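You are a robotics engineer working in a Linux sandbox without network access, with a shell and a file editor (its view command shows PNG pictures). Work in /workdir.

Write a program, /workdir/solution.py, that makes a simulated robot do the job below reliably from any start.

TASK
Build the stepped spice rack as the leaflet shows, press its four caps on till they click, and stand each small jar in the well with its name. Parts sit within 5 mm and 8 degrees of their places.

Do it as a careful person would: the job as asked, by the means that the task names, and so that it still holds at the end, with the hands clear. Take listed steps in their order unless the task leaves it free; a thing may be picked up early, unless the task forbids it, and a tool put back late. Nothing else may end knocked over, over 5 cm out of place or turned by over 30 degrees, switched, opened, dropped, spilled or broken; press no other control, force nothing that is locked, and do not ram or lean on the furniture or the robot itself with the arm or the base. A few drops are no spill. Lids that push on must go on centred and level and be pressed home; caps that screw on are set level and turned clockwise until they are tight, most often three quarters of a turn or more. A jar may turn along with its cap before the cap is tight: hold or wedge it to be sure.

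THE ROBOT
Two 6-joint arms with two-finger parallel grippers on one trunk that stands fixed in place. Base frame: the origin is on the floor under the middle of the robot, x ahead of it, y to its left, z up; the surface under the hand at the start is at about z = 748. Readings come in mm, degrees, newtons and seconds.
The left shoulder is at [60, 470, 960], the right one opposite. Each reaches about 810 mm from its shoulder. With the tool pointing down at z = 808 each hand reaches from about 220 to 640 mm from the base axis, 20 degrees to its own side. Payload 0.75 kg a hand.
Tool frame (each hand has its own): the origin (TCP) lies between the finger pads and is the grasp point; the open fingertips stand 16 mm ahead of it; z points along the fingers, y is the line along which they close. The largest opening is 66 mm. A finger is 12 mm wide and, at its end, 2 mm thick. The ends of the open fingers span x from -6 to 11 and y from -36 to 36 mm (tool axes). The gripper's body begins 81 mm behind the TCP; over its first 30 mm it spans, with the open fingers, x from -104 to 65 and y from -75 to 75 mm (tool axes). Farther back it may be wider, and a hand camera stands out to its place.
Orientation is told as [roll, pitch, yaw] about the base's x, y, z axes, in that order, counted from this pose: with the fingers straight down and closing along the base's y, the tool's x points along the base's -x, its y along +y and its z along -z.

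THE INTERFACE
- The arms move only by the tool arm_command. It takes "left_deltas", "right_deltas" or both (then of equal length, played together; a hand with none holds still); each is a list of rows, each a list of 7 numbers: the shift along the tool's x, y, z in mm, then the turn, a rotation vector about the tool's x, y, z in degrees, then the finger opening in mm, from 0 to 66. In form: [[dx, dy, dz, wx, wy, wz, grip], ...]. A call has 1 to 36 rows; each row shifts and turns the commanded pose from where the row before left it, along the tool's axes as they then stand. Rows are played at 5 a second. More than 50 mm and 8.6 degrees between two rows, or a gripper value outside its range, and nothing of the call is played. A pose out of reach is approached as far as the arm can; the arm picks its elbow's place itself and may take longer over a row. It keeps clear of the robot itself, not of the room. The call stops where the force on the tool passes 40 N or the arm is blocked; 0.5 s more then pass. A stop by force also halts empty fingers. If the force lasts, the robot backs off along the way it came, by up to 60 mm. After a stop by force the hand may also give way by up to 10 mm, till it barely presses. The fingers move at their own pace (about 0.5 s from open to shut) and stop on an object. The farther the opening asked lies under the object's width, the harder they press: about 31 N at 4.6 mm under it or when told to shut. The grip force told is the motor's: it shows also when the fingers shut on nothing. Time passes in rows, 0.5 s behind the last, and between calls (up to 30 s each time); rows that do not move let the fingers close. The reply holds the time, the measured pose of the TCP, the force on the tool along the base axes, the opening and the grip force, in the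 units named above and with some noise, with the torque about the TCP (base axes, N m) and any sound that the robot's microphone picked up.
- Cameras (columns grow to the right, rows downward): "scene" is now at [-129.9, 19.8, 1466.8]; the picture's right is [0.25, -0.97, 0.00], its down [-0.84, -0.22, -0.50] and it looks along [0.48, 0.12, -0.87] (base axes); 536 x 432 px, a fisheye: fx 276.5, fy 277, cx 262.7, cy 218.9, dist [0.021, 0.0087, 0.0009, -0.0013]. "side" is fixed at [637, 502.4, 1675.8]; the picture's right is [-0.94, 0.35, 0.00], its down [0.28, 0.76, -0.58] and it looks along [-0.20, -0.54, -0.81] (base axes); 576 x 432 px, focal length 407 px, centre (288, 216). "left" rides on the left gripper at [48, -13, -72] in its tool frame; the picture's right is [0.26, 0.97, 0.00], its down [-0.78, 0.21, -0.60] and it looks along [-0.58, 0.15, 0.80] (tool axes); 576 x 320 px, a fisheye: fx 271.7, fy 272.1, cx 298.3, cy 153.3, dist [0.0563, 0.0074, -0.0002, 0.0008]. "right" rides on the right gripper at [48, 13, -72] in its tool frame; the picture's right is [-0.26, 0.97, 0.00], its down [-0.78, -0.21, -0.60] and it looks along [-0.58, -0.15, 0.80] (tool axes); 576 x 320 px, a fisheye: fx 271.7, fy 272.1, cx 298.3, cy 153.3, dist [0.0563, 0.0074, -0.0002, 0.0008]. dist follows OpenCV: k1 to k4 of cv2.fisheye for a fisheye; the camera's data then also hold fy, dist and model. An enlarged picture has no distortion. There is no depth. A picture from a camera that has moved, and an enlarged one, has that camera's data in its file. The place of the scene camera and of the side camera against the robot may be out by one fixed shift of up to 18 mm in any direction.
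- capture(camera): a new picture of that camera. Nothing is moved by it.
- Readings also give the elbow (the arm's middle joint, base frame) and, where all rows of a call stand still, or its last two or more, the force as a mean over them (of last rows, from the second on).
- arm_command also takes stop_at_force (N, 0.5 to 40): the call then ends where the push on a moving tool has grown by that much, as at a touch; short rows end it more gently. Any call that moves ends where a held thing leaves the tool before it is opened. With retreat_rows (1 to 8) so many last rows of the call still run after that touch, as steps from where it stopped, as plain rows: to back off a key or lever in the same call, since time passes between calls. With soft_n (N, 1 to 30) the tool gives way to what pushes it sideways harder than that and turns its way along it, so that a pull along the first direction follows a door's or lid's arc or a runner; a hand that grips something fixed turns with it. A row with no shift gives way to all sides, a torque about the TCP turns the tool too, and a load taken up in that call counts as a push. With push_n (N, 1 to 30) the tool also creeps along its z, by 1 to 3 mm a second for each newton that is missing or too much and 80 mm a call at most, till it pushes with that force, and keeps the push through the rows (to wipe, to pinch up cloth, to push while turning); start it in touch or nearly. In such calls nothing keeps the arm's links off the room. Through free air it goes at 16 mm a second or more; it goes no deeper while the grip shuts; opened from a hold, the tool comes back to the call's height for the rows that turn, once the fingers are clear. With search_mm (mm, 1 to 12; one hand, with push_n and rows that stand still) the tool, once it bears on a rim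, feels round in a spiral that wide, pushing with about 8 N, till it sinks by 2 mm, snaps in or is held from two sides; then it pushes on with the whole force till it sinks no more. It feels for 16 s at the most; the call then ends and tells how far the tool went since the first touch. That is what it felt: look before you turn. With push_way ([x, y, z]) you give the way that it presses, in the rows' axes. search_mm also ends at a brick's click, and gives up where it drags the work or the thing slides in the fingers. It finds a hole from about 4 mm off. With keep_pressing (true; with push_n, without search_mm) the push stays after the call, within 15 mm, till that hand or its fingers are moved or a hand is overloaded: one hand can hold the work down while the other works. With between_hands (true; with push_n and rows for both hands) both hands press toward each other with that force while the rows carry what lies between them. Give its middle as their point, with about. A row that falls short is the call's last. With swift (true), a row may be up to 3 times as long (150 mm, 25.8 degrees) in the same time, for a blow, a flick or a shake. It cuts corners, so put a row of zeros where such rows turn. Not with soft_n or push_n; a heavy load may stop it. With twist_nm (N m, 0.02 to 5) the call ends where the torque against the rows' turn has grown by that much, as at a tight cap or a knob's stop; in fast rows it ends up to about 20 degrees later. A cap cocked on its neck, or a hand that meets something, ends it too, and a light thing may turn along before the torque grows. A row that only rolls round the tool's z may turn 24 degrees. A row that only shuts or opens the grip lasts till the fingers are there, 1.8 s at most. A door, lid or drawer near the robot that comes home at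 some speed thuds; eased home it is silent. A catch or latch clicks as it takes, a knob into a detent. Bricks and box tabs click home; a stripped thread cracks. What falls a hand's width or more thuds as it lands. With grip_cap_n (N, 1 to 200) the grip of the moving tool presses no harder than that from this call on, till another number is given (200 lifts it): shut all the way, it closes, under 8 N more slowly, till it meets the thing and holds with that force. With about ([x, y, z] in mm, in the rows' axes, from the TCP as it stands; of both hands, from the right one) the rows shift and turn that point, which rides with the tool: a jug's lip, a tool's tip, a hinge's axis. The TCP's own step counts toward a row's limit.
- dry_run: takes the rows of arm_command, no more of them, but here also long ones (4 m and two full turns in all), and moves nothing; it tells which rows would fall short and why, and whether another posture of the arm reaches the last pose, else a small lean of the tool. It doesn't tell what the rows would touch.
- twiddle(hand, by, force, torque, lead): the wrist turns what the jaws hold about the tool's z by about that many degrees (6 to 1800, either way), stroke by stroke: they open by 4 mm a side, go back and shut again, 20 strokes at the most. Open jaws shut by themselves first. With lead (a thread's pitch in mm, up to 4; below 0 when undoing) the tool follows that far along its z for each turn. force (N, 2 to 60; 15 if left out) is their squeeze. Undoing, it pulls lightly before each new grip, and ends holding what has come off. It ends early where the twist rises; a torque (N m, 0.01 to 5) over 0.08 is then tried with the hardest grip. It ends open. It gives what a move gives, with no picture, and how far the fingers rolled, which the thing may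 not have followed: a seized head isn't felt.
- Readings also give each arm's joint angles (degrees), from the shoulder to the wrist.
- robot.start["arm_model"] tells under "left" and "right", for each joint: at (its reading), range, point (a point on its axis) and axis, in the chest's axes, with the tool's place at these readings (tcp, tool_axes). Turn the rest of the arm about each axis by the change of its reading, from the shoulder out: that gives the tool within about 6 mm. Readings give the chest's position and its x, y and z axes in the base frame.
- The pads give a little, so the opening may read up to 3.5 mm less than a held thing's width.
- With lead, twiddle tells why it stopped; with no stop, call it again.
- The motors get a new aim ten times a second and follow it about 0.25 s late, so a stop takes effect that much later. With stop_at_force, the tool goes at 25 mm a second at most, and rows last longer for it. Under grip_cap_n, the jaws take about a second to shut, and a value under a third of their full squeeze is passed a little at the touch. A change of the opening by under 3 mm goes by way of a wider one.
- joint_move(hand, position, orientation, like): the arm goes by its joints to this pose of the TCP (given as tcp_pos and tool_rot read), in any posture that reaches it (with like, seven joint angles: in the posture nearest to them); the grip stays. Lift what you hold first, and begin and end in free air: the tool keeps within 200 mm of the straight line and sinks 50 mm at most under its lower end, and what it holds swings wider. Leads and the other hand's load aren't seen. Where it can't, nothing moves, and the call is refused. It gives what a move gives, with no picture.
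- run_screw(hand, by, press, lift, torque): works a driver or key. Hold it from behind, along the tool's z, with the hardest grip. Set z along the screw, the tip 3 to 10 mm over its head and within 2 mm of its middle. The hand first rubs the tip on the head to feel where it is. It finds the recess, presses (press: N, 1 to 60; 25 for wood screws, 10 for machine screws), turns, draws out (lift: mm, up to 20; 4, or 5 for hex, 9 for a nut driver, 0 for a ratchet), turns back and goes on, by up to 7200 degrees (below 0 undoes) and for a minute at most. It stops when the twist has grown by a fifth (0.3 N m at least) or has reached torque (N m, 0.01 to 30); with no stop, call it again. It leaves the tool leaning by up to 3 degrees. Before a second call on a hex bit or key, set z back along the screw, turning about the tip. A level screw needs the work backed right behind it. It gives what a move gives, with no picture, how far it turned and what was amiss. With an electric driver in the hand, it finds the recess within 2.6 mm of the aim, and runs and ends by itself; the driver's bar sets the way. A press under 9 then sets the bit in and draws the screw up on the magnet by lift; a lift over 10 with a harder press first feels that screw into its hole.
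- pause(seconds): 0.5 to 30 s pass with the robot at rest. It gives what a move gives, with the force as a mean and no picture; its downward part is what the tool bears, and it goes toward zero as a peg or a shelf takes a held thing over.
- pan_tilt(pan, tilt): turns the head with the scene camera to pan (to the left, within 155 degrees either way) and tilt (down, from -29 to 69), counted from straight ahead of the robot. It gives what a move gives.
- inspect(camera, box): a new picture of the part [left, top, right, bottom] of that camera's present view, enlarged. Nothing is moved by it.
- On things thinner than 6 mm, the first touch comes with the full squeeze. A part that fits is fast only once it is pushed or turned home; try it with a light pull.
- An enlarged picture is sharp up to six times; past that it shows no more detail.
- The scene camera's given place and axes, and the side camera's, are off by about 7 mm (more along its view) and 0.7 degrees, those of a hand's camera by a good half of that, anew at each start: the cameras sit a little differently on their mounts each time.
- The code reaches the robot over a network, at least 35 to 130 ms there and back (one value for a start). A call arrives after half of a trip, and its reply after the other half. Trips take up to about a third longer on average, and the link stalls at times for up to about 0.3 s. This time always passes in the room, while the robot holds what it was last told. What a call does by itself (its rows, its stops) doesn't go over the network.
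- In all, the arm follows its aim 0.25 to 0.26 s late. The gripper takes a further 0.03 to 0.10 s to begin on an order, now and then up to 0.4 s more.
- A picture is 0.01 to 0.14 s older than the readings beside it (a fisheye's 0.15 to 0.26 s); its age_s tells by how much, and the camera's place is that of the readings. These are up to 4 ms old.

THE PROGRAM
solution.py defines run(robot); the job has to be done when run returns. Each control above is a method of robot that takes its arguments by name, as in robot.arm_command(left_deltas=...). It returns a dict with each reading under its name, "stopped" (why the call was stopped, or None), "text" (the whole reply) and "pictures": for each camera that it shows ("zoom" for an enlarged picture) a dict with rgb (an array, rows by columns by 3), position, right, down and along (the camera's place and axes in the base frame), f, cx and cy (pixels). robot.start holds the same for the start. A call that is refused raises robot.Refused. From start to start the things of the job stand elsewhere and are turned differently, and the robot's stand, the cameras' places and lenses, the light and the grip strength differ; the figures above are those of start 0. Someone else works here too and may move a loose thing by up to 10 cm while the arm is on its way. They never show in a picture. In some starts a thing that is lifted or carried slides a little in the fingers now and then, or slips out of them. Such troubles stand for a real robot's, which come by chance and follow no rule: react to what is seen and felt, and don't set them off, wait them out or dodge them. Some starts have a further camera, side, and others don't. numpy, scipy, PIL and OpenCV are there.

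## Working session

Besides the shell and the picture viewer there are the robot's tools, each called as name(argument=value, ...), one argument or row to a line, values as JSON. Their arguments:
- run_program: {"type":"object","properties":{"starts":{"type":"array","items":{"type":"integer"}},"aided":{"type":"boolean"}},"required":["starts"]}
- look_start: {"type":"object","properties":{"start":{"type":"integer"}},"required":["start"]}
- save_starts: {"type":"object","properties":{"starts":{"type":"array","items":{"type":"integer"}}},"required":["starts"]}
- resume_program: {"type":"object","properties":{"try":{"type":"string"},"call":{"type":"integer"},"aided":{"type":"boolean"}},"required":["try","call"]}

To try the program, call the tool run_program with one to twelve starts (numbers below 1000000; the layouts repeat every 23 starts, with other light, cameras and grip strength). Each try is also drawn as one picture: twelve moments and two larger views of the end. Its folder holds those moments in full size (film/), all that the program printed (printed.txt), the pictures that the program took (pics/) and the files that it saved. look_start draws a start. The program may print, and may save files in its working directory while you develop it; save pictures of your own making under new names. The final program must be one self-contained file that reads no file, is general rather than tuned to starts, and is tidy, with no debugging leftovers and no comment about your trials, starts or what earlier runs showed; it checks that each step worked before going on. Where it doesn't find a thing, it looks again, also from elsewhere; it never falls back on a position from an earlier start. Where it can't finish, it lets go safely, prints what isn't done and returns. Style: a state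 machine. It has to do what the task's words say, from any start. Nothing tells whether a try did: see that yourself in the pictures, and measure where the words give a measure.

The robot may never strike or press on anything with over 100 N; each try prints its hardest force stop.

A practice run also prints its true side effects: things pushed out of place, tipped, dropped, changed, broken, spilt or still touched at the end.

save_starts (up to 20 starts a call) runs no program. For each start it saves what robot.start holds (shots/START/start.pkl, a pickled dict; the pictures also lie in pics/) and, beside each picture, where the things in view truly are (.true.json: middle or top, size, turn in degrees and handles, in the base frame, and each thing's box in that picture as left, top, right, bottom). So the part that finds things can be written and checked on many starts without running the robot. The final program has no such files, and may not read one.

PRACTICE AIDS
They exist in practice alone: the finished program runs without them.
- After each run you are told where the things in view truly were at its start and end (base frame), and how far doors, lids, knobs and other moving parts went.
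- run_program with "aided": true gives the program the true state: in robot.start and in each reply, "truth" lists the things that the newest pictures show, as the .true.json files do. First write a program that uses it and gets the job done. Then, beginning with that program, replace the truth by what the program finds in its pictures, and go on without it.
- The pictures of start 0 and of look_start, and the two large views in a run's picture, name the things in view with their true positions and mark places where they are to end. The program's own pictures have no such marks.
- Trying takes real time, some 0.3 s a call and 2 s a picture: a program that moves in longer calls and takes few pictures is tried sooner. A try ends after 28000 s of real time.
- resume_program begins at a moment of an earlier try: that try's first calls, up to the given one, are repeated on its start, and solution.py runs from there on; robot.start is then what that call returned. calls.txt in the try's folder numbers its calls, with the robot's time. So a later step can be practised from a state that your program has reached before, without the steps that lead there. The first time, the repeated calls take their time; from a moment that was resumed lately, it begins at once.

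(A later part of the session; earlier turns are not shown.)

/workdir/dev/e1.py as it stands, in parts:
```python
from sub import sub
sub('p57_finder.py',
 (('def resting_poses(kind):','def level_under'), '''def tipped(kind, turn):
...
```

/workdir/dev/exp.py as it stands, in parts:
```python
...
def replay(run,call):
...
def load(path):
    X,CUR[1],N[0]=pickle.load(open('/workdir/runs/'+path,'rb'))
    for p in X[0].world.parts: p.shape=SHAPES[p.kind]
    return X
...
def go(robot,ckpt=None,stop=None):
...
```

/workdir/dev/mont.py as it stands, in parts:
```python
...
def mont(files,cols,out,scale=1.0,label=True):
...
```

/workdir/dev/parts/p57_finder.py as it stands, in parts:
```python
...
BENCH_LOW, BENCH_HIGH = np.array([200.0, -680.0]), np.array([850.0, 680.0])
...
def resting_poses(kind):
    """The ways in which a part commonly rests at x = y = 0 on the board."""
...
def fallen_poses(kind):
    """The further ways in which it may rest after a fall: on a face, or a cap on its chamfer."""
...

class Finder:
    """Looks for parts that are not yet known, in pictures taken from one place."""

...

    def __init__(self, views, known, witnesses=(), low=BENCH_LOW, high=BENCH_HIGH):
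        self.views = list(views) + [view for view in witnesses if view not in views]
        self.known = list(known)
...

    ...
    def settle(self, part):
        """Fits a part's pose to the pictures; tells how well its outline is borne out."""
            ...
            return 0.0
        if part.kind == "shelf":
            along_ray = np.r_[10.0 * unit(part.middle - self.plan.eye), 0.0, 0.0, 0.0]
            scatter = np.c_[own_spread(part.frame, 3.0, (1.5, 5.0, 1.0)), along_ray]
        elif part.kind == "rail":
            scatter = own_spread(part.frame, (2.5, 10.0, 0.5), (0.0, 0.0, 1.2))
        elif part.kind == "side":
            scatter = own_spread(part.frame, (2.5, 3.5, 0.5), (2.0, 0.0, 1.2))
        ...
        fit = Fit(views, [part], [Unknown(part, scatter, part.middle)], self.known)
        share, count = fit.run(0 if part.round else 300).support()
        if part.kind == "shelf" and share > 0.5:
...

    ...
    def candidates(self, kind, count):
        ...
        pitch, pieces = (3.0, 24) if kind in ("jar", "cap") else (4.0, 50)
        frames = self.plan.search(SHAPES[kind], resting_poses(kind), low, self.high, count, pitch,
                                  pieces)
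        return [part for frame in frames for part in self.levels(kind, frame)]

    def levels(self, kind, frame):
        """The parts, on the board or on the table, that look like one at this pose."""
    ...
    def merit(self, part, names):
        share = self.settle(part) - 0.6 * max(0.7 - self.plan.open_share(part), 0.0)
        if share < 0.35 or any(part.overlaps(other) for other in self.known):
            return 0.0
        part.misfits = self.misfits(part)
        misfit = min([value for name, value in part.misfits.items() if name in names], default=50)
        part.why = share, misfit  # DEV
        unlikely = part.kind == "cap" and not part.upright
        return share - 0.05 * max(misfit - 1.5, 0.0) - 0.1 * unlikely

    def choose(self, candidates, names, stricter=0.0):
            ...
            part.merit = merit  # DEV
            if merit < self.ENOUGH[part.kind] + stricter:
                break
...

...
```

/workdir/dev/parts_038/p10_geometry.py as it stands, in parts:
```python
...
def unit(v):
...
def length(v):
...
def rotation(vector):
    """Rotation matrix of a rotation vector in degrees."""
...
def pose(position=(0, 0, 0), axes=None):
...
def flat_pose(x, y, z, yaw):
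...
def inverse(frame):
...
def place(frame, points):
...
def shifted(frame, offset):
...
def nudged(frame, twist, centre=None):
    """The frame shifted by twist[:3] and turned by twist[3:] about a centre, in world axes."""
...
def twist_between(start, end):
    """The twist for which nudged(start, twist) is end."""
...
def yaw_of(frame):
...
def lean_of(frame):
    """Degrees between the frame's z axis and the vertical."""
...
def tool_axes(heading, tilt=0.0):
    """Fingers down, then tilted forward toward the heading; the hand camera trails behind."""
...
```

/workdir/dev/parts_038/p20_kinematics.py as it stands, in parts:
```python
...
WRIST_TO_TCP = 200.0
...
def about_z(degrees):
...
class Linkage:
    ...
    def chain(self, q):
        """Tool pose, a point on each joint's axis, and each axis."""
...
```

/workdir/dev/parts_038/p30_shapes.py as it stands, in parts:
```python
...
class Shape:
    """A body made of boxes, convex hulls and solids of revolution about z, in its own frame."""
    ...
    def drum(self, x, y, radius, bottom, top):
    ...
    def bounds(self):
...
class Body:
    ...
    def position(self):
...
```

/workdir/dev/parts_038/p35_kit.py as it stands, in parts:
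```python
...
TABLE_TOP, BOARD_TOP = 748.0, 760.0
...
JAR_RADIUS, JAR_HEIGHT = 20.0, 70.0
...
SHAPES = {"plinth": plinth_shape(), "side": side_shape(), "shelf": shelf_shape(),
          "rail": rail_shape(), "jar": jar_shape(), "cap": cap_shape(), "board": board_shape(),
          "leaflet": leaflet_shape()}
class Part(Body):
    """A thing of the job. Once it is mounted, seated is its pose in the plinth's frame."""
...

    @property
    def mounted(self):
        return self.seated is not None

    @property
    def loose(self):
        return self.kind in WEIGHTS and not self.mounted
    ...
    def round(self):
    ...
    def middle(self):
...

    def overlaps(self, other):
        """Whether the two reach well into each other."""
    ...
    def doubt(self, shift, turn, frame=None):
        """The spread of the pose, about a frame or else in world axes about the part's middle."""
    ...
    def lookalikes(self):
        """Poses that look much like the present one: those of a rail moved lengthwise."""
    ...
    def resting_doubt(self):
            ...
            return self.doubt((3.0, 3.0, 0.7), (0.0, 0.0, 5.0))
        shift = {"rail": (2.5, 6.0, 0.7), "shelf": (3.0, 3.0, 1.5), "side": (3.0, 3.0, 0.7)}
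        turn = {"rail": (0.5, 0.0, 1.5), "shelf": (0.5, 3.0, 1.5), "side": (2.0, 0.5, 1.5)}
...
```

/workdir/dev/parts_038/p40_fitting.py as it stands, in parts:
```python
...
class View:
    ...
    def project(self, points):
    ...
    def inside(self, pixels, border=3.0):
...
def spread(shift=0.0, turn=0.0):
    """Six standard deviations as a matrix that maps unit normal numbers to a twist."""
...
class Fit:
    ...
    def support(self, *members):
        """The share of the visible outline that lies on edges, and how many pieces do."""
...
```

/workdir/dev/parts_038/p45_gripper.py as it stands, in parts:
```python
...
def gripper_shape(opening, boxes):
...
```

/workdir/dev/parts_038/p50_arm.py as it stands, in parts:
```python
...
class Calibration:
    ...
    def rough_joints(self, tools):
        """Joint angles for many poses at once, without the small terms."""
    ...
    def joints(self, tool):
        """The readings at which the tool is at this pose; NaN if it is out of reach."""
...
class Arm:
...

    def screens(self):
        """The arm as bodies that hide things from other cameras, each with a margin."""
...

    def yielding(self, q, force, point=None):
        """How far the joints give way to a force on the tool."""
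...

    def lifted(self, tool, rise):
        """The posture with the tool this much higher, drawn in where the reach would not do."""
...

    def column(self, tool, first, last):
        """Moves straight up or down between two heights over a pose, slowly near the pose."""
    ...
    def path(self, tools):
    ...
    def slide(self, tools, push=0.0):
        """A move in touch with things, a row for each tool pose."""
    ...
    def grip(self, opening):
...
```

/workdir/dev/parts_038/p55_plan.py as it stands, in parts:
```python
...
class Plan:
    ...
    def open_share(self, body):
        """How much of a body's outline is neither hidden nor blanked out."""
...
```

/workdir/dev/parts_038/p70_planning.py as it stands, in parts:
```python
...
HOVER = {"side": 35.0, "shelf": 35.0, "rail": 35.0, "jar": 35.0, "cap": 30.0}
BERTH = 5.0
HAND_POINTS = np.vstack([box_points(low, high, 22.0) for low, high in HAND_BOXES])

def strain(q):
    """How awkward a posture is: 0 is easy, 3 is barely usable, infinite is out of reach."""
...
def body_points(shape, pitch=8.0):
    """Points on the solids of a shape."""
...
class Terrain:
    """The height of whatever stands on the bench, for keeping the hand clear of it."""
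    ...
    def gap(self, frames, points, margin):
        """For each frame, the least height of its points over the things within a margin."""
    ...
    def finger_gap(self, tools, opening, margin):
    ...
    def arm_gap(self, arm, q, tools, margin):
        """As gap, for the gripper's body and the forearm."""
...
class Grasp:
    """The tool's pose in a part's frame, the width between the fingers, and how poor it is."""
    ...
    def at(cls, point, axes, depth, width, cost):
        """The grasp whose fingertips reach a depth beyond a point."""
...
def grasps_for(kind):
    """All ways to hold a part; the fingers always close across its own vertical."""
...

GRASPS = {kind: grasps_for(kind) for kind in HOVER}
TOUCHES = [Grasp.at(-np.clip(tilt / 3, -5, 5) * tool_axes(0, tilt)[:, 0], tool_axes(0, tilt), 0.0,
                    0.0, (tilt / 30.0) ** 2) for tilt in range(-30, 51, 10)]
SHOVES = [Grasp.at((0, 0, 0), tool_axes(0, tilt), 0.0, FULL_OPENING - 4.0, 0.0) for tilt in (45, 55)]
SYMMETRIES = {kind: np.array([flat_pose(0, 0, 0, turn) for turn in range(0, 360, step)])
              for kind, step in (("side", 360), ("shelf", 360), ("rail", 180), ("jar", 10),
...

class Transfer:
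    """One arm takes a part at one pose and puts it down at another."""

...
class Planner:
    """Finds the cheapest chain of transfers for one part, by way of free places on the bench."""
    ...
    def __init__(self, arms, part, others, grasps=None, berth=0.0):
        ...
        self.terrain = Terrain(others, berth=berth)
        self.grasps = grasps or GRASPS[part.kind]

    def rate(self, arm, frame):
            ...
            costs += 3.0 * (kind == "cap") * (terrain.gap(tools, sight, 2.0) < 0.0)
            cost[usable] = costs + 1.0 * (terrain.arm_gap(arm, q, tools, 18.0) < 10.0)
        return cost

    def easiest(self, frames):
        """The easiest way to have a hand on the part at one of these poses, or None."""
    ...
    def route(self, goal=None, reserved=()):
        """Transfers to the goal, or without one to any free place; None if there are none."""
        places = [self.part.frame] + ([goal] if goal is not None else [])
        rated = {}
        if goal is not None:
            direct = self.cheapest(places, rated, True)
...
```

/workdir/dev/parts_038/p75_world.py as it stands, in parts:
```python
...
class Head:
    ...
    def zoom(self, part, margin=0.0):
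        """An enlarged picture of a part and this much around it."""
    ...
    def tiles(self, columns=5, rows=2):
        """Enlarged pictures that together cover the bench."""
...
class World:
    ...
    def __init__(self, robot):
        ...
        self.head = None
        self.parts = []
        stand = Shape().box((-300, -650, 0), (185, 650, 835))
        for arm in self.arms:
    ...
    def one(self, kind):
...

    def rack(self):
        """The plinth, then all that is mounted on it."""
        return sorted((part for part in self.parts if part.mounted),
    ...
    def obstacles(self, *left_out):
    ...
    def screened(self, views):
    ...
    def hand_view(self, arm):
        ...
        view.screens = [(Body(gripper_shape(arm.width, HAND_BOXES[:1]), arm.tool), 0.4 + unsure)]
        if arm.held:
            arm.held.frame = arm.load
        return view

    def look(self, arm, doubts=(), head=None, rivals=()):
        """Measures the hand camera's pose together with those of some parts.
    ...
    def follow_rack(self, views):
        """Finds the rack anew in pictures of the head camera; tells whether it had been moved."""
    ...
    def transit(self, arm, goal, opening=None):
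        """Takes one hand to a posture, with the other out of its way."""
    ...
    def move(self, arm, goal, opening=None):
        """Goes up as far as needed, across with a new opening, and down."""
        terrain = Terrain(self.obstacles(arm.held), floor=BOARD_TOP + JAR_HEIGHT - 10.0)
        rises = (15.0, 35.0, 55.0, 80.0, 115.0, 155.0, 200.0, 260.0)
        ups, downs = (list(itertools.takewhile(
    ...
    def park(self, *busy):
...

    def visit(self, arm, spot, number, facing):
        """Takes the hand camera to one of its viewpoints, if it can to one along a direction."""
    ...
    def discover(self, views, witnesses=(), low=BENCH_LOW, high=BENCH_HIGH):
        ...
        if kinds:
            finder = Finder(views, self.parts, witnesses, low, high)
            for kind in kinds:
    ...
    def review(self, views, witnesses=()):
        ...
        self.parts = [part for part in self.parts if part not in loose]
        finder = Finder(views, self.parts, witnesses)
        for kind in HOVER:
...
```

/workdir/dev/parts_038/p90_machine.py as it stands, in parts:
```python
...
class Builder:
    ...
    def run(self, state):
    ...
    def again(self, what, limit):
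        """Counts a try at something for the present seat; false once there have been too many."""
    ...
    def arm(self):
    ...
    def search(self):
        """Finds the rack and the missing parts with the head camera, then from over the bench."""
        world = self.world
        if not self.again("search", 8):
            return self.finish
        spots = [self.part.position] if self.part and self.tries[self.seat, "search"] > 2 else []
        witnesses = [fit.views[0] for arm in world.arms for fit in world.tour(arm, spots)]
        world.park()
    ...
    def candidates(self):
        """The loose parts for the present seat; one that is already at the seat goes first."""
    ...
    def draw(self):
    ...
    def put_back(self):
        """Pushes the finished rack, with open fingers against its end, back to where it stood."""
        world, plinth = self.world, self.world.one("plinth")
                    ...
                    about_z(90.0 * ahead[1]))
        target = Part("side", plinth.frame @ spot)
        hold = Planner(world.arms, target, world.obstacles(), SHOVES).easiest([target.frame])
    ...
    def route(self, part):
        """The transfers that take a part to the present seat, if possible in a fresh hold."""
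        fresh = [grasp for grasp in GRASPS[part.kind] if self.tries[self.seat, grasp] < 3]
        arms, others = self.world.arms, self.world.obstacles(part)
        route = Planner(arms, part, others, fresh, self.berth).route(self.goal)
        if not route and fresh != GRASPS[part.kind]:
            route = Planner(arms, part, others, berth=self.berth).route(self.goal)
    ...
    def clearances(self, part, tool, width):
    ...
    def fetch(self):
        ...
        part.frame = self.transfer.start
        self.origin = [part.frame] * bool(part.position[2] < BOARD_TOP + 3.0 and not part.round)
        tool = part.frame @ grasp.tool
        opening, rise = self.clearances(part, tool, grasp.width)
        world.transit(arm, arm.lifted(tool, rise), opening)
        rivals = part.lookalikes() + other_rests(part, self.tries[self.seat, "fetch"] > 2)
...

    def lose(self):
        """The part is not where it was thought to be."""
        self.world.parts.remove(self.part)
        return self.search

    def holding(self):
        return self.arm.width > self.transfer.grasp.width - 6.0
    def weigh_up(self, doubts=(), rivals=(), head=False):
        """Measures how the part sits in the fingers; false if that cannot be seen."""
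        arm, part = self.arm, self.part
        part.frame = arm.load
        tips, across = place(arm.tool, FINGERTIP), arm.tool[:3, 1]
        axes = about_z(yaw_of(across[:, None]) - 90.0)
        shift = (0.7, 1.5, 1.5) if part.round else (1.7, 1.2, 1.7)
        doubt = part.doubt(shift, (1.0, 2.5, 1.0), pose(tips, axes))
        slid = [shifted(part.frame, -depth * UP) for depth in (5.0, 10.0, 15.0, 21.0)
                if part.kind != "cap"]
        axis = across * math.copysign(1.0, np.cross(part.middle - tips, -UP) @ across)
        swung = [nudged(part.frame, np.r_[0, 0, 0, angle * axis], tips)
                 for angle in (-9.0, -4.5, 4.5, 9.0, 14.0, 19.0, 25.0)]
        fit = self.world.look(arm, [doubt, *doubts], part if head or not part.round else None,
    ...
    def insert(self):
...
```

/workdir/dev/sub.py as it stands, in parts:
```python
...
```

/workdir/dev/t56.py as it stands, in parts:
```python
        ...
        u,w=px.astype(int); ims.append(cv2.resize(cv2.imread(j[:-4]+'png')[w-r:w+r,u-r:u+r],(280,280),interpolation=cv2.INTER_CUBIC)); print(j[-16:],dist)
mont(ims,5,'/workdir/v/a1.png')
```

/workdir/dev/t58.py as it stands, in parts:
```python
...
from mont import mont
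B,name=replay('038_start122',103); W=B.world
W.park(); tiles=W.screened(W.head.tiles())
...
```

```bash
cd /workdir/dev; cat > e2.py <<'E'
from sub import sub
sub('p35_kit.py',
 ('''    def overlaps(self, other):''','''    @property
    def fallen(self):
        """Whether it lies in such a way that one hand cannot set it up again."""
        return not (self.round or self.upright)

    def overlaps(self, other):'''),
 ('''        shift = {"rail": (2.5''','''        if self.fallen:
            return self.doubt(4.0, 2.5)
        shift = {"rail": (2.5'''))
sub('p57_finder.py',
 ('''    def __init__(self, views, known, witnesses=(), low=BENCH_LOW, high=BENCH_HIGH):
''','''    def __init__(self, views, known, hints, witnesses=(), low=BENCH_LOW, high=BENCH_HIGH):
        self.hints = hints
'''),
 ('''class Finder:
''','''# What the work so far tells a search: for each kind that was lost, how much poorer a likeness will
# do; and the parts that were thought to be somewhere and were not.
Hints = collections.namedtuple("Hints", "lenience mirages")


class Finder:
'''),
 ('''        if part.kind == "shelf":
            along_ray = np.r_[10.0 * unit(part.middle - self.plan.eye), 0.0, 0.0, 0.0]
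            scatter''','''        along_ray = np.r_[10.0 * unit(part.middle - self.plan.eye), 0.0, 0.0, 0.0]
        if part.fallen:
            scatter = np.c_[spread(3.0, (5.0, 5.0, 1.5)), 1.5 * along_ray]
        elif part.kind == "shelf":
            scatter'''),
 ('''fit.run(0 if part.round else 300).support()''','''fit.run(0 if part.round else 300, 1 + 2 * part.fallen).support()'''),
 ('''        frames = self.plan.search(SHAPES[kind], resting_poses(kind), low, self.high, count, pitch,
                                  pieces)
        return [part for frame in frames for part in self.levels(kind, frame)]
''','''        groups = resting_poses(kind), fallen_poses(kind) * (kind in self.hints.lenience)
        frames = [frame for rests in groups if rests for frame in
                  self.plan.search(SHAPES[kind], rests, low, self.high, count, pitch, pieces)]
        return [part for frame in frames for part in self.levels(kind, frame)]
'''),
 ('''        unlikely = part.kind == "cap" and not part.upright
''','''        unlikely = (part.kind == "cap" and not part.upright) + 0.7 * sum(
            other.kind == part.kind and length(other.middle - part.middle) < 12.0
            for other in self.hints.mirages)
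'''),
 ('''self.ENOUGH[part.kind] + stricter:''','''self.ENOUGH[part.kind] + stricter - self.hints.lenience.get(part.kind, 0.0):'''))
sub('p75_world.py',
 ('''        self.parts = []
        stand =''','''        self.parts, self.hints = [], Hints({}, [])
        stand ='''),
 ('Finder(views, self.parts, witnesses, low, high)','Finder(views, self.parts, self.hints, witnesses, low, high)'),
 ('Finder(views, self.parts, witnesses)','Finder(views, self.parts, self.hints, witnesses)'))
sub('p50_arm.py',
 (('    def lifted(self, tool, rise):','    def column('),'''    def lifts(self, tools, rise):
        """The shifts that raise tool poses by this much, drawn in where the reach would not do."""
        wrists = tools[..., :3, 3] - WRIST_TO_TCP * tools[..., :3, 2] - self.calibration.shoulder
        reach = np.maximum(np.linalg.norm(wrists, axis=-1), 598.0 - rise / 30.0)
        level = np.sqrt(np.maximum(reach**2 - (wrists[..., 2] + rise) ** 2, 0.0))
        excess = np.maximum(np.linalg.norm(wrists[..., :2], axis=-1) - level, 0.0)
        return rise * UP - excess[..., None] * unit(wrists * (1, 1, 0))

    def lifted(self, tool, rise):
        """The posture with the tool this much higher."""
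        return self.calibration.joints(shifted(tool, self.lifts(tool, rise)))

'''))
sub('p70_planning.py',
 ('''            cost[usable] = costs + 1.0''','''            costs += 3.0 * self.grazes(arm, frame, tools, opening)
            cost[usable] = costs + 1.0'''),
 ('''    def easiest(self, frames):''','''    def grazes(self, arm, frame, tools, opening):
        """Which holds bring the part or the fingers near something, where they rise aslant."""
        found, points = np.zeros(len(tools), bool), body_points(self.part.shape, 14.0)
        for rise in (60.0, 90.0, 120.0):
            lifts = np.tile(np.eye(4), (len(tools), 1, 1))
            lifts[:, :3, 3] = arm.lifts(tools, rise)
            aslant = np.linalg.norm(lifts[:, :2, 3], axis=1) > 3.0
            if aslant.any():
                lifts = lifts[aslant]
                found[aslant] |= self.terrain.gap(lifts @ frame, points, 12.0) < 5.0
                found[aslant] |= self.terrain.finger_gap(lifts @ tools[aslant], opening, 8.0) < 5.0
        return found

    def easiest(self, frames):'''),
 ('''SHOVES = [Grasp.at((0, 0, 0), tool_axes(0, tilt), 0.0, FULL_OPENING - 4.0, 0.0) for tilt in (45, 55)]''',
  '''SHOVES = [Grasp.at((0, 0, 0), tool_axes(0, tilt), 0.0, FULL_OPENING - 4.0, 0.0)
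          for tilt in (45, 55)]'''))
sub('p90_machine.py',
 ('''        if not self.again("search", 8):
            return self.finish
        spots = [self.part.position] if self.part and self.tries[self.seat, "search"] > 2 else []
''','''        if not self.again("search", 10):
            return self.finish
        before = self.tries[self.seat, "search"] - 1
        world.hints.lenience.clear()
        world.hints.lenience.update({thing.kind: 0.04 * min(before, 5)
                                     for thing in (self.seat, self.part) if thing})
        spots = [self.part.position] if self.part and before > 1 else []
'''),
 ('''        self.world.parts.remove(self.part)
        return self.search
''','''        self.world.parts.remove(self.part)
        self.world.hints.mirages.append(self.part)
        return self.search
'''),
 (('''        """Pushes the finished rack, with''','''        target = Part("side", plinth.frame @ spot)'''),
 '''        """Pushes the finished rack back with open fingers: first lengthwise, then across."""
        world, plinth = self.world, self.world.one("plinth")
        way = place(inverse(plinth.frame), self.home)
        axis = int(abs(way[1]) >= 15.0)
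        if abs(way[axis]) < 15.0 or not self.again("put back", 7):
            return self.inspect
        ahead, stroke = np.sign(way[axis]) * np.eye(3)[axis], min(abs(way[axis]), self.STROKE)
        spot = pose(10.0 * UP - (plinth.shape.bounds()[1][axis] + 10.0) * ahead,
                    about_z(yaw_of(ahead[:, None])))
'''))
E
python e2.py
sed -i 's/^    for p in X\[0\].world.parts: p.shape=SHAPES\[p.kind\]/&\n    if not hasattr(X[0].world,"hints"): X[0].world.hints=Hints({},[])/' exp.py; cat lib.py; cat parts/p20_kinematics.py | sed -n 1,94p
```

```text
"""dev: all parts in one namespace"""
import glob as _g, os as _o
for _f in sorted(_g.glob('/workdir/dev/parts/p*.py')):
    exec(compile(open(_f).read(), _f, 'exec'), globals())
# ----------------------------------------------------------------------------------------------
# Arm kinematics
# ----------------------------------------------------------------------------------------------

HANDS = ("left", "right")
UPPER_ARM = np.array([60.0, 0.0, 300.0])
FOREARM = 300.0
WRIST_TO_TCP = 200.0


def about_y(degrees):
    c, s = math.cos(math.radians(degrees)), math.sin(math.radians(degrees))
    return np.array([[c, 0.0, s], [0.0, 1.0, 0.0], [-s, 0.0, c]])


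def about_z(degrees):
    c, s = math.cos(math.radians(degrees)), math.sin(math.radians(degrees))
    return np.array([[c, -s, 0.0], [s, c, 0.0], [0.0, 0.0, 1.0]])


class Linkage:
    """One arm: waist, shoulder, elbow, forearm roll, wrist pitch and tool roll, in degrees."""

    def __init__(self, shoulder, mirrored):
        self.shoulder = np.asarray(shoulder, float)
        self.sign = -1.0 if mirrored else 1.0

    def chain(self, q):
        """Tool pose, a point on each joint's axis, and each axis."""
        s = self.sign
        waist = about_z(s * q[0])
        upper = waist @ about_y(q[1])
        fore = upper @ about_y(q[2])
        rolled = fore @ about_z(s * q[3])
        hand = rolled @ about_y(q[4])
        elbow = self.shoulder + upper @ UPPER_ARM
        wrist = elbow + FOREARM * fore[:, 2]
        tool = pose(wrist + WRIST_TO_TCP * hand[:, 2], hand @ about_z(s * q[5]))
        points = np.array([self.shoulder, self.shoulder, elbow, wrist, wrist, wrist])
        axes = np.array([s * UP, waist[:, 1], waist[:, 1], s * fore[:, 2], rolled[:, 1],
                         s * hand[:, 2]])
        return tool, points, axes

    def forward(self, q):
        return self.chain(q)[0]

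    def elbow(self, q):
        """The elbow's position for many postures at once."""
        azimuth = np.radians(self.sign * q[:, 0])
        slope = np.radians(q[:, 1]) + math.atan2(UPPER_ARM[0], UPPER_ARM[2])
        return self.shoulder + length(UPPER_ARM) * np.c_[
            np.sin(slope) * np.cos(azimuth), np.sin(slope) * np.sin(azimuth), np.cos(slope)]

    def jacobian(self, q, point=None):
        """Twist (mm, degrees) of a point that rides with the tool, for one degree of each joint."""
        tool, points, axes = self.chain(q)
        point = tool[:3, 3] if point is None else point
        return np.vstack([np.radians(np.cross(axes, point - points)).T, axes.T])

    def weight(self, q):
        """Torque of the arm's own weight on each joint, in N m."""
        tool, points, axes = self.chain(q)
        centres = ((points[1] + points[2]) / 2, 0.45 * points[2] + 0.55 * points[3],
                   place(tool, (-10.0, 0.0, -120.0)))
        torque = np.zeros(6)
        for centre, newtons, joints in zip(centres, (7.8, 6.9, 8.8), (2, 3, 6)):
            lever = (centre - points[:joints]) / 1000.0
            torque[:joints] += newtons * (lever[:, 0] * axes[:joints, 1]
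                                          - lever[:, 1] * axes[:joints, 0])
        return torque

    def solve(self, tool):
        """Joint angles of the elbow-up posture for one pose or many; NaN where out of reach."""
        reach = tool[..., :3, 3] - WRIST_TO_TCP * tool[..., :3, 2] - self.shoulder
        span, upper = np.linalg.norm(reach, axis=-1), length(UPPER_ARM)
        span = np.where((span > 60.0) & (span < upper + FOREARM), span, np.nan)
        azimuth = np.arctan2(reach[..., 1], reach[..., 0])
        slope = np.arctan2(np.hypot(reach[..., 0], reach[..., 1]), reach[..., 2])
        bend = np.arccos((span**2 - upper**2 - FOREARM**2) / (2 * upper * FOREARM))
        rise = np.arccos((span**2 + upper**2 - FOREARM**2) / (2 * span * upper))
        crook, dip = math.atan2(UPPER_ARM[0], UPPER_ARM[2]), slope - rise + bend
        out = np.stack([np.cos(azimuth), np.sin(azimuth), 0.0 * azimuth], axis=-1)
        sine, cosine = np.sin(dip)[..., None], np.cos(dip)[..., None]
        forearm = np.stack([cosine * out - sine * UP, np.cross(UP, out), sine * out + cosine * UP],
                           axis=-2)
        wrist = forearm @ tool[..., :3, :3]
        pitch = np.arccos(np.clip(wrist[..., 2, 2], -1.0, 1.0))
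        twist = np.arctan2(wrist[..., 1, 2], wrist[..., 0, 2])
        roll = np.arctan2(wrist[..., 2, 1], -wrist[..., 2, 0])
        s = self.sign
        return np.degrees(np.stack([s * azimuth, slope - rise - crook, bend + crook, s * twist,
                                    pitch, s * roll], axis=-1))
```

```bash
cd /workdir/dev; cat > e3.py <<'E'
from sub import sub
sub('p50_arm.py',
 (('    def screens(self):','    def yielding('),'''    def limbs(self, q):
        """The hand, the upper arm and the forearm in a posture."""
        points = self.linkage.chain(q)[1]
        found = [(self.calibration.tool(q), gripper_shape(self.width, HAND_BOXES))]
        for start, end in zip(points[1:3], points[2:4]):
            axes = Rotation.align_vectors(end - start, UP)[0].as_matrix()
            link = Shape().drum(0, 0, LINK_RADIUS, -40.0, length(end - start) + 40.0)
            found.append((pose(start, axes), link))
        return [Part("robot", frame, shape=shape) for frame, shape in found]

    def screens(self):
        """The arm as bodies that hide things from other cameras, each with a margin."""
        return list(zip(self.limbs(self.q), (3.0, 10.0, 10.0)))

'''))
sub('p70_planning.py',
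 ('''GRASPS = {kind: grasps_for(kind) for kind in HOVER}
''','''def rescues(roll, holds):
    """Ways to take a fallen part by its edges; each hold is a point, a heading and a width."""
    return [Grasp.at(point + (tilt**2 / 400.0 - 3.0) * face @ UP,
                     face @ tool_axes(heading + half_turn, tilt), 0.0, width, (tilt / 25.0) ** 2)
            for point, heading, width in holds for face in (rotation(roll), rotation(roll).T)
            for half_turn in (0, 180) for tilt in (-15, 0, 15, 30)]


GRASPS = {kind: grasps_for(kind) for kind in HOVER}
RESCUES = {"side": rescues((90, 0, 0), [((-62, 0, 15), 0, 30.0), ((63.5, 0, 98), 90, 23.0)]),
           "rail": rescues((0, 90, 0), [((0, y, 10), 90, 20.0) for y in (-80, -50, 50, 80)])}
'''),
 ('''        self.grasps = grasps or GRASPS[part.kind]
''','''        self.grasps = grasps or grasps_of(part)
'''),
 ('''class Transfer:
''','''def grasps_of(part):
    return (RESCUES if part.fallen else GRASPS)[part.kind]


class Transfer:
'''),
 ('''        places = [self.part.frame] + ([goal] if goal is not None else [])
''','''        if self.part.fallen:
            hold = self.easiest([self.part.frame])
            return hold and [hold]
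        places = [self.part.frame] + ([goal] if goal is not None else [])
'''),
 ('''"""Transfers to the goal, or without one to any free place; None if there are none."""''',
  '''"""Transfers to the goal, or without one to any free place; None if there are none.

        For a fallen part only the taking up is planned, as it has to change hands first.
        """'''),
 ('''BERTH = 5.0
''','''BERTH, RETREAT = 5.0, 125.0
'''))
sub('p35_kit.py', ('return not (self.round or self.upright)','return self.kind in ("side", "rail") and lean_of(self.frame) > 55.0'))
sub('p75_world.py',
 ('''    def rack(self):
''','''    def partner(self, arm):
        return next(other for other in self.arms if other is not arm)

    def rack(self):
'''),
 ('''        if arm.held:
            arm.held.frame = arm.load
        return view''','''        if self.partner(arm).held:
            view.screens += self.partner(arm).screens()
        if arm.held:
            arm.held.frame = arm.load
        return view'''),
 ('''        terrain = Terrain(self.obstacles(arm.held), floor=BOARD_TOP + JAR_HEIGHT - 10.0)
''','''        other = self.partner(arm)
        terrain = Terrain(self.obstacles(arm.held) + (other.limbs(other.q) if other.held else []),
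                          floor=BOARD_TOP + JAR_HEIGHT - 10.0)
'''),
 ('''    def visit(self, arm, spot''','''    def meeting(self, giver):
        """The posture in which one hand best holds its part upright, and the other's hold on it."""
        taker, part, others = self.partner(giver), giver.held, self.obstacles(giver.held)
        frames = np.array([flat_pose(*spot) for spot in itertools.product(
            range(280, 500, 50), range(-200, 201, 50), (910, 960, 1010), range(0, 360, 15))])
        tools, terrain = frames @ giver.grasp, Terrain(others)
        q, away = (giver.calibration.rough_joints(tools @ pose(-way * UP)) for way in (0, RETREAT))
        costs = strain(q) + 0.5 * strain(away)
        frames, tools, q, costs = (array[costs < 2.0] for array in (frames, tools, q, costs))
        costs += 9.0 * (terrain.arm_gap(giver, q, tools, 22.0) < 35.0)
        costs += 9.0 * (terrain.gap(frames, body_points(part.shape, 14.0), 22.0) < 35.0)
        hovers = pose(70.0 * UP) @ frames[:, None] @ np.array([g.tool for g in GRASPS[part.kind]])
        costs += (strain(taker.calibration.rough_joints(hovers))
                  + [g.cost for g in GRASPS[part.kind]]).min(axis=1)
        best = np.inf, None, None
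        for index in np.argsort(costs)[:60:3]:
            planner = Planner([taker], part, others + giver.limbs(q[index]), GRASPS[part.kind])
            hold = planner.easiest([frames[index]])
            if hold and costs[index] + hold.cost < best[0]:
                tool = inverse(frames[index]) @ hold.start @ hold.grasp.tool
                hold.grasp = Grasp(tool, hold.grasp.width, hold.grasp.cost)
                best = costs[index] + hold.cost, q[index], hold
        log("MEETING", *best[:2], best[2] and (best[2].start[:3, 3], yaw_of(best[2].start), best[2].grasp.tool[:3, 3].round()))
        return best[1:]

    def visit(self, arm, spot'''))
sub('p90_machine.py',
 ('''        fresh = [grasp for grasp in GRASPS[part.kind] if''','''        fresh = [grasp for grasp in grasps_of(part) if'''),
 ('''fresh != GRASPS[part.kind]''','''fresh != grasps_of(part)'''),
 ('''        self.origin = [part.frame] * bool(part.position[2] < BOARD_TOP + 3.0 and not part.round)
''','''        on_bench = part.fallen or part.position[2] < BOARD_TOP + 3.0
        self.origin = [part.frame] * bool(on_bench and not part.round)
'''),
 (('''        tool = part.frame @ grasp.tool
        arm.column(tool, rise, 0.0)
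''','''    def lose(self):'''),'''        if not self.take(arm, grasp, rise):
            return self.lose
        arm.column(arm.tool, 0.0, 30.0)
        return self.hand_over if part.fallen else self.carry

    def take(self, arm, grasp, rise):
        """Goes down to the part, lines the fingers up by sight and shuts them; true if they hold."""
        part, opening = self.part, arm.opening
        tool = part.frame @ grasp.tool
        arm.column(tool, rise, 0.0)
        fit = self.world.look(arm, [part.doubt((1.0, 1.0, 0.3), (0.0, 0.0, 0.7))])
        if fit and not fit.doubted:
            tool = part.frame @ grasp.tool
            log("  before closing", twist_between(np.eye(4), inverse(tool) @ arm.tool))
            if length(twist_between(tool, arm.tool)[:3]) > 2.0:
                arm.slide([tool] * 2)
            offset = twist_between(np.eye(4), inverse(tool) @ arm.tool)
            arm.grip(0.0)
            log("  width", arm.width)
            if -5.0 < arm.width - grasp.width < 2.5:
                arm.held = part
                arm.grasp = grasp.tool @ nudged(np.eye(4), offset * (1, 0, 1, 0, 1, 0))
                return True
            arm.grip(opening)
        arm.column(tool, 0.0, rise)
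        return False

    def hand_over(self):
        """Holds a fallen part upright in the air, for the other hand to take it and set it down."""
        world, giver, part = self.world, self.arm, self.part
        self.tries[self.seat, self.transfer.grasp] += 3
        posture, hold = world.meeting(giver)
        if not hold:
            return self.put_down
        world.transit(giver, posture)
        self.weigh_up()
        taker, tool = hold.arm, part.frame @ hold.grasp.tool
        opening, rise = self.clearances(part, tool, hold.grasp.width)
        world.move(taker, taker.lifted(tool, rise), opening)
        fit = world.look(taker, [part.doubt(2.5, 1.5)], part, part.lookalikes())
        if not fit or fit.doubted or not self.take(taker, hold.grasp, rise):
            return self.recover
        giver.held, self.transfer, self.origin = None, hold, []
        giver.grip(giver.width + 16.0)
        giver.slide([giver.tool @ pose(-RETREAT * (step / 9) ** 2 * UP) for step in range(1, 10)])
        world.park(taker)
        return self.put_down

'''),
 ('''        arm, part = self.arm, self.part
        if world.follow_rack(world.screened([world.head.zoom(world.one("plinth"), 100.0)])):
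            return self.carry
        planner = Planner([arm], part, world.obstacles(part),
                          [Grasp(arm.grasp, self.transfer.grasp.width, 0.0)])
        transfer = planner.put_down(self.origin)
        if not transfer:
            return self.finish
        self.transfer = transfer
        return self.carry
''','''        moved = world.follow_rack(world.screened([world.head.zoom(world.one("plinth"), 100.0)]))
        return self.carry if moved and self.transfer.final else self.put_down

    def put_down(self):
        """Finds a place for the part as it is held now."""
        arm, part = self.arm, self.part
        planner = Planner([arm], part, self.world.obstacles(part),
                          [Grasp(arm.grasp, self.transfer.grasp.width, 0.0)])
        transfer = planner.put_down(self.origin)
        if not transfer:
            return self.finish
        self.transfer = transfer
        return self.carry
'''))
E
python e3.py; cat > t59.py <<'E'
from exp import *
from mont import mont
B,name=replay('038_start122',103); W=B.world
t=time.time(); s=B.search(); print(s.__name__,time.time()-t)
for p in B.candidates(): print(p.name,p.middle.round(),lean_of(p.frame),p.why)
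s=s(); print(s.__name__)
for g in RESCUES['side'][1::4]+RESCUES['side'][3::8]:
  for arm in W.arms[:1]:
    arm.held=B.part; arm.grasp=g.tool; arm.width=g.width; t=time.time(); W.meeting(arm); arm.held=None
print(time.time()-t)
for g in RESCUES['rail'][1::8]:
  for arm in W.arms[1:]:
    arm.held=W.one('rail'); arm.grasp=g.tool; arm.width=g.width; t=time.time(); W.meeting(arm); arm.held=None
print(time.time()-t)
E
python t59.py
```

```text
  rack [(1.01, [-0.1, -0.3, -0.0]), (0.91, [0.5, -0.3, -0.0]), (0.91, [0.5, -0.3, -0.0])]
choose 11.96600890159607
side [355. -50. 745.] 87.01473723201988 (0.6206554121151937, 0.0)
make_way
MEETING 0.0 [ 54.53  37.82  90.94 129.22  52.97 124.17] (array([ 280., -100.,  960.]), 180.0, array([20.,  0., 58.]))
MEETING 0.0 [ 53.64  38.61  89.36 127.79  52.99 -54.46] (array([ 280., -100.,  960.]), 180.0, array([20.,  0., 58.]))
MEETING 0.0 [ 65.71  46.36  74.04 119.53  50.57 -44.31] (array([ 280., -200.,  960.]), -14.999999999999996, array([20.,  0., 58.]))
MEETING 0.0 [ 50.55  45.85  86.79 113.78  67.13 129.82] (array([ 380., -100.,  910.]), -14.999999999999996, array([20.,  0., 58.]))
MEETING 0.6493827160493827 [  66.26   37.84   71.84  110.41   45.28 -121.1 ] (array([ 280., -200.,  960.]), 165.0, array([-0.,  0., 73.]))
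MEETING 0.7901234567901234 [50.13 38.58 82.81 98.74 75.49 55.42] (array([ 330., -100.,  910.]), 150.0, array([ 8., -0., 58.]))
MEETING 0.7901234567901234 [ 47.02  37.3   85.22 106.46  65.96  51.46] (array([280., -50., 910.]), -14.999999999999996, array([ 8.,  0., 58.]))
MEETING 0.6493827160493827 [  77.1    38.31   81.53 -116.26   56.5   125.44] (array([ 330., -150.,  910.]), 59.99999999999999, array([-0.,  0., 73.]))
MEETING 0.0 [ 91.41  40.27  86.27 -99.84  81.93  34.79] (array([ 280., -100.,  960.]), -75.00000000000003, array([20., -0., 58.]))
MEETING 0.0 [ 50.39  36.93  92.67 101.31  76.96 -43.01] (array([ 280., -100.,  960.]), -59.99999999999999, array([20.,  0., 58.]))
MEETING 0.14331553468212865 [  60.55   48.01   75.44  129.57   87.13 -135.53] (array([ 280., -150.,  960.]), 150.0, array([20., -0., 58.]))
MEETING 1.3901234567901235 [  64.94   42.6    53.4   -51.08   43.87 -121.59] (array([ 430., -150.,  910.]), 59.99999999999999, array([-9.,  0., 72.]))
1.0598607063293457
MEETING 0.125 [ 54.24  40.17  86.57 128.62  49.91 -53.56] (array([430., 150., 960.]), -90.00000000000001, array([  0., -80.,  20.]))
MEETING 0.125 [  70.46   43.69   79.38 -111.55   60.75   36.77] (array([430., 150., 960.]), 14.999999999999998, array([ 0., 70., 20.]))
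MEETING 0.125 [ 47.08  36.82 107.42 103.    80.55 -57.53] (array([280.,  50., 910.]), -59.99999999999999, array([ -0., -80.,  20.]))
MEETING 0.125 [ 45.25  40.49  99.1  112.93  71.39 124.4 ] (array([280.,  50., 910.]), 105.00000000000001, array([ -0., -80.,  20.]))
MEETING 0.125 [  77.17   44.21   78.29 -106.72   65.9  -145.85] (array([380., 150., 960.]), -165.00000000000003, array([  0., -80.,  20.]))
MEETING 0.125 [ 48.36  42.95  93.62 128.13  59.49 120.46] (array([430., 100., 910.]), 90.0, array([ 0., 70., 20.]))
MEETING 0.125 [ 44.79  37.71 105.39 127.31  65.34 -63.72] (array([280.,  50., 910.]), -90.00000000000001, array([  0., -80.,  20.]))
MEETING 0.125 [  90.75   29.92  106.66 -126.53   60.71   54.52] (array([280.,  50., 960.]), 45.0, array([-0., 70., 20.]))
1.2161312103271484
```

```bash
cd /workdir/dev; cat > t58.py <<'E'
from exp import *
from mont import mont
B,name=replay('038_start122',103); W=B.world
W.park(); tiles=W.screened(W.head.tiles())
W.hints.lenience['side']=0
F=Finder(tiles,W.parts,W.hints)
res=[]
for c in F.candidates('side',17):
    m0=c.middle.round(); m=F.merit(c,['side']); res.append((m,c))
    if c.fallen: print(m0,c.middle.round(),round(lean_of(c.frame)),round(yaw_of(c.frame)),round(m,2),round(F.settle(c),2),round(F.plan.open_share(c),2),[o.name for o in F.known if c.overlaps(o)])
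best=max(res,key=lambda r:r[0])[1]
ims=[draw(v,[best]) for v in tiles if v.inside(v.project(np.array([[334,45,782.]])),5).all()]
mont(ims,2,'/workdir/v/a1.png')
E
python t58.py
```

```text
[359.  67. 765.] [352.  64. 777.] 87 -93 0.0 0.92 0.96 ['cap']
[391. 123. 765.] [385. 122. 771.] 88 88 0.0 0.53 0.89 ['rail']
[347.  91. 765.] [343.  90. 771.] 85 96 0.46 0.6 0.85 ['rail']
[379.  87. 765.] [377.  88. 769.] 99 89 0.0 0.54 0.86 ['rail']
[391.  63. 765.] [388.  63. 779.] 81 -93 0.0 0.46 1.0 ['cap']
[339.  35. 765.] [338.  33. 767.] 84 13 0.0 0.33 0.99 ['cap']
[321.  27. 753.] [339.  26. 719.] 89 89 0.47 0.68 0.96 []
[391.  87. 765.] [395.  88. 759.] 90 90 0.0 0.54 0.87 []
[343. -85. 765.] [346. -86. 761.] 87 87 0.6 0.61 1.0 []
[355. -49. 765.] [370. -50. 747.] 86 -92 0.61 0.75 1.0 []
[ 765. -176.  753.] [ 773. -176.  751.] 93 -104 0.0 0.91 0.2 ['leaflet']
[ 383. -389.  765.] [ 387. -392.  759.] 88 -89 0.42 0.45 0.78 ['sumac']
[343. -49. 765.] [355. -50. 745.] 87 -92 0.62 0.64 1.0 []
[334. 296. 753.] [332. 295. 758.] 85 -137 0.0 0.35 0.94 []
[375.   7. 765.] [393.   5. 745.] 91 140 0.0 0.29 0.97 []
[391. 267. 765.] [393. 267. 764.] 89 -92 0.0 0.45 0.55 []
[335.  69. 753.] [347.  71. 735.] 98 -175 0.0 0.41 1.0 []
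```

```bash
cd /workdir/dev; cat > e4.py <<'E'
from sub import sub
sub('p57_finder.py',
 ('''        if share < 0.35 or any(part.overlaps(other) for other in self.known):
            return 0.0
''','''        solid = [other for other in self.known if not (part.fallen and other.round)]
        if share < 0.35 or any(part.overlaps(other) for other in solid):
            return 0.0
'''),
 ('''(part.kind == "cap" and not part.upright) + 0.7''','''(part.kind != "jar" and not part.upright) + 0.7'''))
E
python e4.py; sed -i '/^for g in RESCUES/,$d' t59.py; python t59.py
cat > /workdir/solution.py <<'E'
import sys,os; sys.path.insert(0,'/workdir/dev')
os.environ['OMP_NUM_THREADS']='1'
from exp import go
def run(robot): go(robot,'038_start122/ckpt_56.pkl',lambda B,n: (B.seat and B.seat.kind=='shelf') or B.tries[B.seat,'search']>4)
E
```

```text
  rack [(1.01, [-0.1, -0.3, -0.0]), (0.91, [0.5, -0.3, -0.0]), (0.91, [0.5, -0.3, -0.0])]
choose 11.327839136123657
side [352.  64. 777.] 87.49324139367614 (0.9208994708994709, 0.0)
STEP right side cost 0.0 [('right', 414.0, 61.0)] grasp [ 64.  14. 102.] tilt 3
fetch
```

resume_program(
  try="038_start122",
  call=56,
)

```text
start 122: the program ran to its end; ended at 307 s after 88 calls; force stops 0; side effects: none; picture: runs/039_start122/film.png
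truly, at the start (base frame, mm): spice rack plinth middle [550.0, -60.0, 770.0], turned -90.0 degrees; stepped side middle [385.0, 30.0, 822.0], turned -180.0 degrees; stepped side middle [385.0, -150.0, 822.0], turned -180.0 degrees; small salt jar middle [422.0, -279.0, 795.0], turned 177.0 degrees; small paprika jar middle [499.0, -546.0, 783.0], turned -103.0 degrees; small dill jar middle [611.0, -555.0, 768.0], turned -180.0 degrees; small turmeric jar middle [326.0, -170.0, 795.0], turned -91.0 degrees; small pepper jar middle [551.0, -426.0, 795.0], turned -97.0 degrees; light jar shelf middle [490.0, 210.0, 767.0], turned 0.0 degrees; small cinnamon jar middle [709.0, -354.0, 783.0], turned 104.0 degrees; small poppy jar middle [579.0, -295.0, 795.0], turned 120.0 degrees; small curry jar middle [690.0, -419.0, 783.0], turned -128.0 degrees; small sumac jar middle [362.0, -416.0, 795.0], turned 109.0 degrees; small rose jar middle [447.0, -554.0, 768.0], turned -177.0 degrees; dark jar shelf middle [475.0, 385.0, 766.0], turned -150.0 degrees; notched rail middle [490.0, 143.0, 770.0], turned 0.0 degrees
truly, at the end (base frame, mm): spice rack plinth middle [551.0, -60.0, 770.0], turned -90.0 degrees; stepped side middle [551.0, 85.0, 830.0], turned -90.0 degrees; stepped side middle [550.0, -205.0, 830.0], turned -90.0 degrees; small salt jar middle [422.0, -279.0, 795.0], turned 177.0 degrees; small paprika jar middle [499.0, -546.0, 783.0], turned -103.0 degrees; small dill jar middle [611.0, -555.0, 768.0], turned -180.0 degrees; small turmeric jar middle [326.0, -170.0, 795.0], turned -91.0 degrees; small pepper jar middle [551.0, -426.0, 795.0], turned -97.0 degrees; light jar shelf middle [490.0, 210.0, 767.0], turned 0.0 degrees; small cinnamon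 jar middle [709.0, -354.0, 783.0], turned 104.0 degrees; small poppy jar middle [579.0, -295.0, 795.0], turned 120.0 degrees; small curry jar middle [690.0, -419.0, 783.0], turned -128.0 degrees; small sumac jar middle [362.0, -416.0, 795.0], turned 109.0 degrees; small rose jar middle [447.0, -554.0, 768.0], turned -177.0 degrees; dark jar shelf middle [475.0, 385.0, 765.0], turned -150.0 degrees; notched rail middle [490.0, 143.0, 770.0], turned 0.0 degrees
```

```bash
cd /workdir; grep -v "rival" runs/039_start122/log.txt | cut -c1-200 | head -60
```

```text
[search call 56 t 148 cpu 0 real 86]
  rack [(1.06, [-0.0, 0.0, -0.0]), (0.98, [0.6, -0.0, -0.0]), (0.98, [0.6, -0.0, -0.0])]
[choose call 67 t 153 cpu 13 real 110]
STEP left side cost 0.0 [('right', 414.0, 61.0)] grasp [ 64.  14. 102.] tilt 3
[fetch call 67 t 153 cpu 13 real 110]
   look 17 sup 0.93 335 | side 0.94 134 w0.83 (-3.5 -0.4 5.0 -0.5 0.2 -0.3) | cam (0.4 1.0 -0.3 -0.1 0.2 -0.2)
     near cap 0.00 of 0 [0. 0. 0.]
[choose call 71 t 175 cpu 13 real 123]
STEP left side cost 0.0 [('right', 411.0, 61.0)] grasp [64. 14. 94.] tilt 3
[fetch call 71 t 175 cpu 13 real 123]
   look 18 sup 0.84 352 | side 0.89 149 w0.74 (1.6 0.3 -2.1 0 -0.4 0.1) | cam (0.5 -0.6 -1.2 0 -0.3 0.2)
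     near cap 0.00 of 0 [0. 0. 0.]
   look 19 sup 0.89 110 | side 0.92 76 w0.75 (0.8 0 -0.1 0 0 0) | cam (1.0 0.2 -0.4 -0.1 0 0.1)
  before closing [-4.27 -0.88 -1.75 -0.15  0.02  0.15]
  width 22.1
[hand_over call 79 t 189 cpu 14 real 136]
MEETING 0.4444444444444444 [ 51.34  39.21  81.86 100.65  72.46  55.25] (array([330., 150., 910.]), -150.0, array([11., -0., 59.]))
      own 1.34 0.86 176 w0.78
   look 20 sup 0.86 556 | side 0.86 176 w0.78 (0.4 -1.2 -0.2 0.6 -0.3 0.1) | cam (0.4 0.1 -0.5 -0.4 -0.1 -0.1)
   look 21 sup 0.84 484 | side 0.84 150 w0.61 (-1.5 -0.6 0.4 0 0 0) | cam (-0.3 0 -0.3 -0.1 0 0.2)
   look 22 sup 0.93 175 | side 0.94 73 w0.78 (-0.9 -0.3 -0.3 0 0 -0.2) | cam (0.1 0.5 0.6 0 0 0)
  before closing [ 1.67  0.12 -1.76  0.13  0.2  -0.35]
  width 9.2
[put_down call 92 t 219 cpu 17 real 169]
[carry call 92 t 219 cpu 17 real 169]
      own 1.28 0.88 127 w0.61
   look 23 sup 0.85 310 | side 0.88 127 w0.61 (0.1 -1.5 0.8 -0.3 -0.8 0.1) | cam (-0.5 -0.5 -0.5 -0.1 0 0.1)
   look 24 sup 0.83 134 | side 0.81 47 w0.46 (0.5 0.4 -0.6 0.1 -0.1 -0.1) | cam (0.3 0.3 0.2 0.1 0 -0.1)
[choose call 99 t 228 cpu 18 real 181]
STEP left side cost 5.9 [('left', 565.0, 101.0)] grasp [ 8.  0. 58.] tilt 40
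[fetch call 99 t 228 cpu 18 real 181]
   look 25 sup 0.85 411 | side 0.93 190 w0.80 (0.1 0.6 0.3 -0.1 0 0.2) | cam (-0.3 -0.1 -0.4 0 0 0)
     near cap 0.00 of 0 [0. 0. 0.]
   look 26 sup 0.80 137 | side 0.86 70 w0.81 (-0.5 0 0.2 0 0 0.1) | cam (-0.7 -0.1 -0.3 0.1 0 0.3)
  before closing [ 2.48  0.73  0.35 -0.37  0.35 -0.04]
  width 9.2
[carry call 107 t 238 cpu 19 real 192]
[insert call 108 t 243 cpu 19 real 196]
      own 1.32 0.90 54 w0.67
   look 27 sup 0.95 333 | side 0.90 54 w0.67 (0.9 0.2 -0.5 -0.3 0.6 -0.3) | plinth 0.90 85 w0.76 (0 0 0 0 0 0) | cam (0 -0.6 0.8 0 0.1 -0.2)
  hover miss 0 [[-0.7, -0.0, -0.3], [-0.7, 0.2, -0.1]]
  felt [[0.8, -0.1, 4.9], [0.8, -0.1, 5.2]]
      own 1.29 0.91 40 w0.60
   look 28 sup 0.93 310 | side 0.91 40 w0.60 (0.7 0.1 -0.6 0.5 0.1 -0.3) | plinth 0.84 72 w0.77 (0.4 -0.6 0 0 0 -0.4) | cam (-0.2 -0.4 0.3 0.1 0 0)
  IN? True [[-0.7, 0.7, 3.7], [-0.7, 0.6, 4.4]]
  sunk [[1.0, -0.4, 0.3], [1.0, 0.1, -0.3]]
[check call 117 t 258 cpu 21 real 215]
      own 1.41 0.91 175 w0.80
   look 29 sup 0.94 671 | side 0.91 175 w0.80 (-0.3 0.1 0 0.1 -0.2 0.3) | plinth 0.92 168 w0.89 (0.3 0.5 0 0 0 0.2) | cam (-0.2 0.7 0.5 0.1 0 0.1)
  STAYS [[0.2, -0.2, 0.2], [0.2, -0.4, -0.3]]
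[choose call 121 t 263 cpu 21 real 221]
STEP right side cost 5.0 [('right', 562.0, -189.0)] grasp [17.  0. 59.] tilt 10
[fetch call 121 t 263 cpu 22 real 221]
   look 30 sup 0.82 540 | side 0.85 176 w0.72 (-0.1 0 -0.4 0.1 0.3 -0.1) | cam (-1.4 0.7 1.5 0 0.2 -0.1)
     near turmeric 0.85 of 71 [-0.01  0.    0.  ]
   look 31 sup 0.84 162 | side 0.85 94 w0.80 (-0.2 -1.1 -0.9 0 0 0.1) | cam (-0.3 -0.1 0.1 0.1 0 0)
  before closing [-1.73  2.44  1.01  0.14 -0.09  0.06]
  width 9.3
[carry call 130 t 282 cpu 22 real 236]
[insert call 131 t 287 cpu 22 real 241]
```

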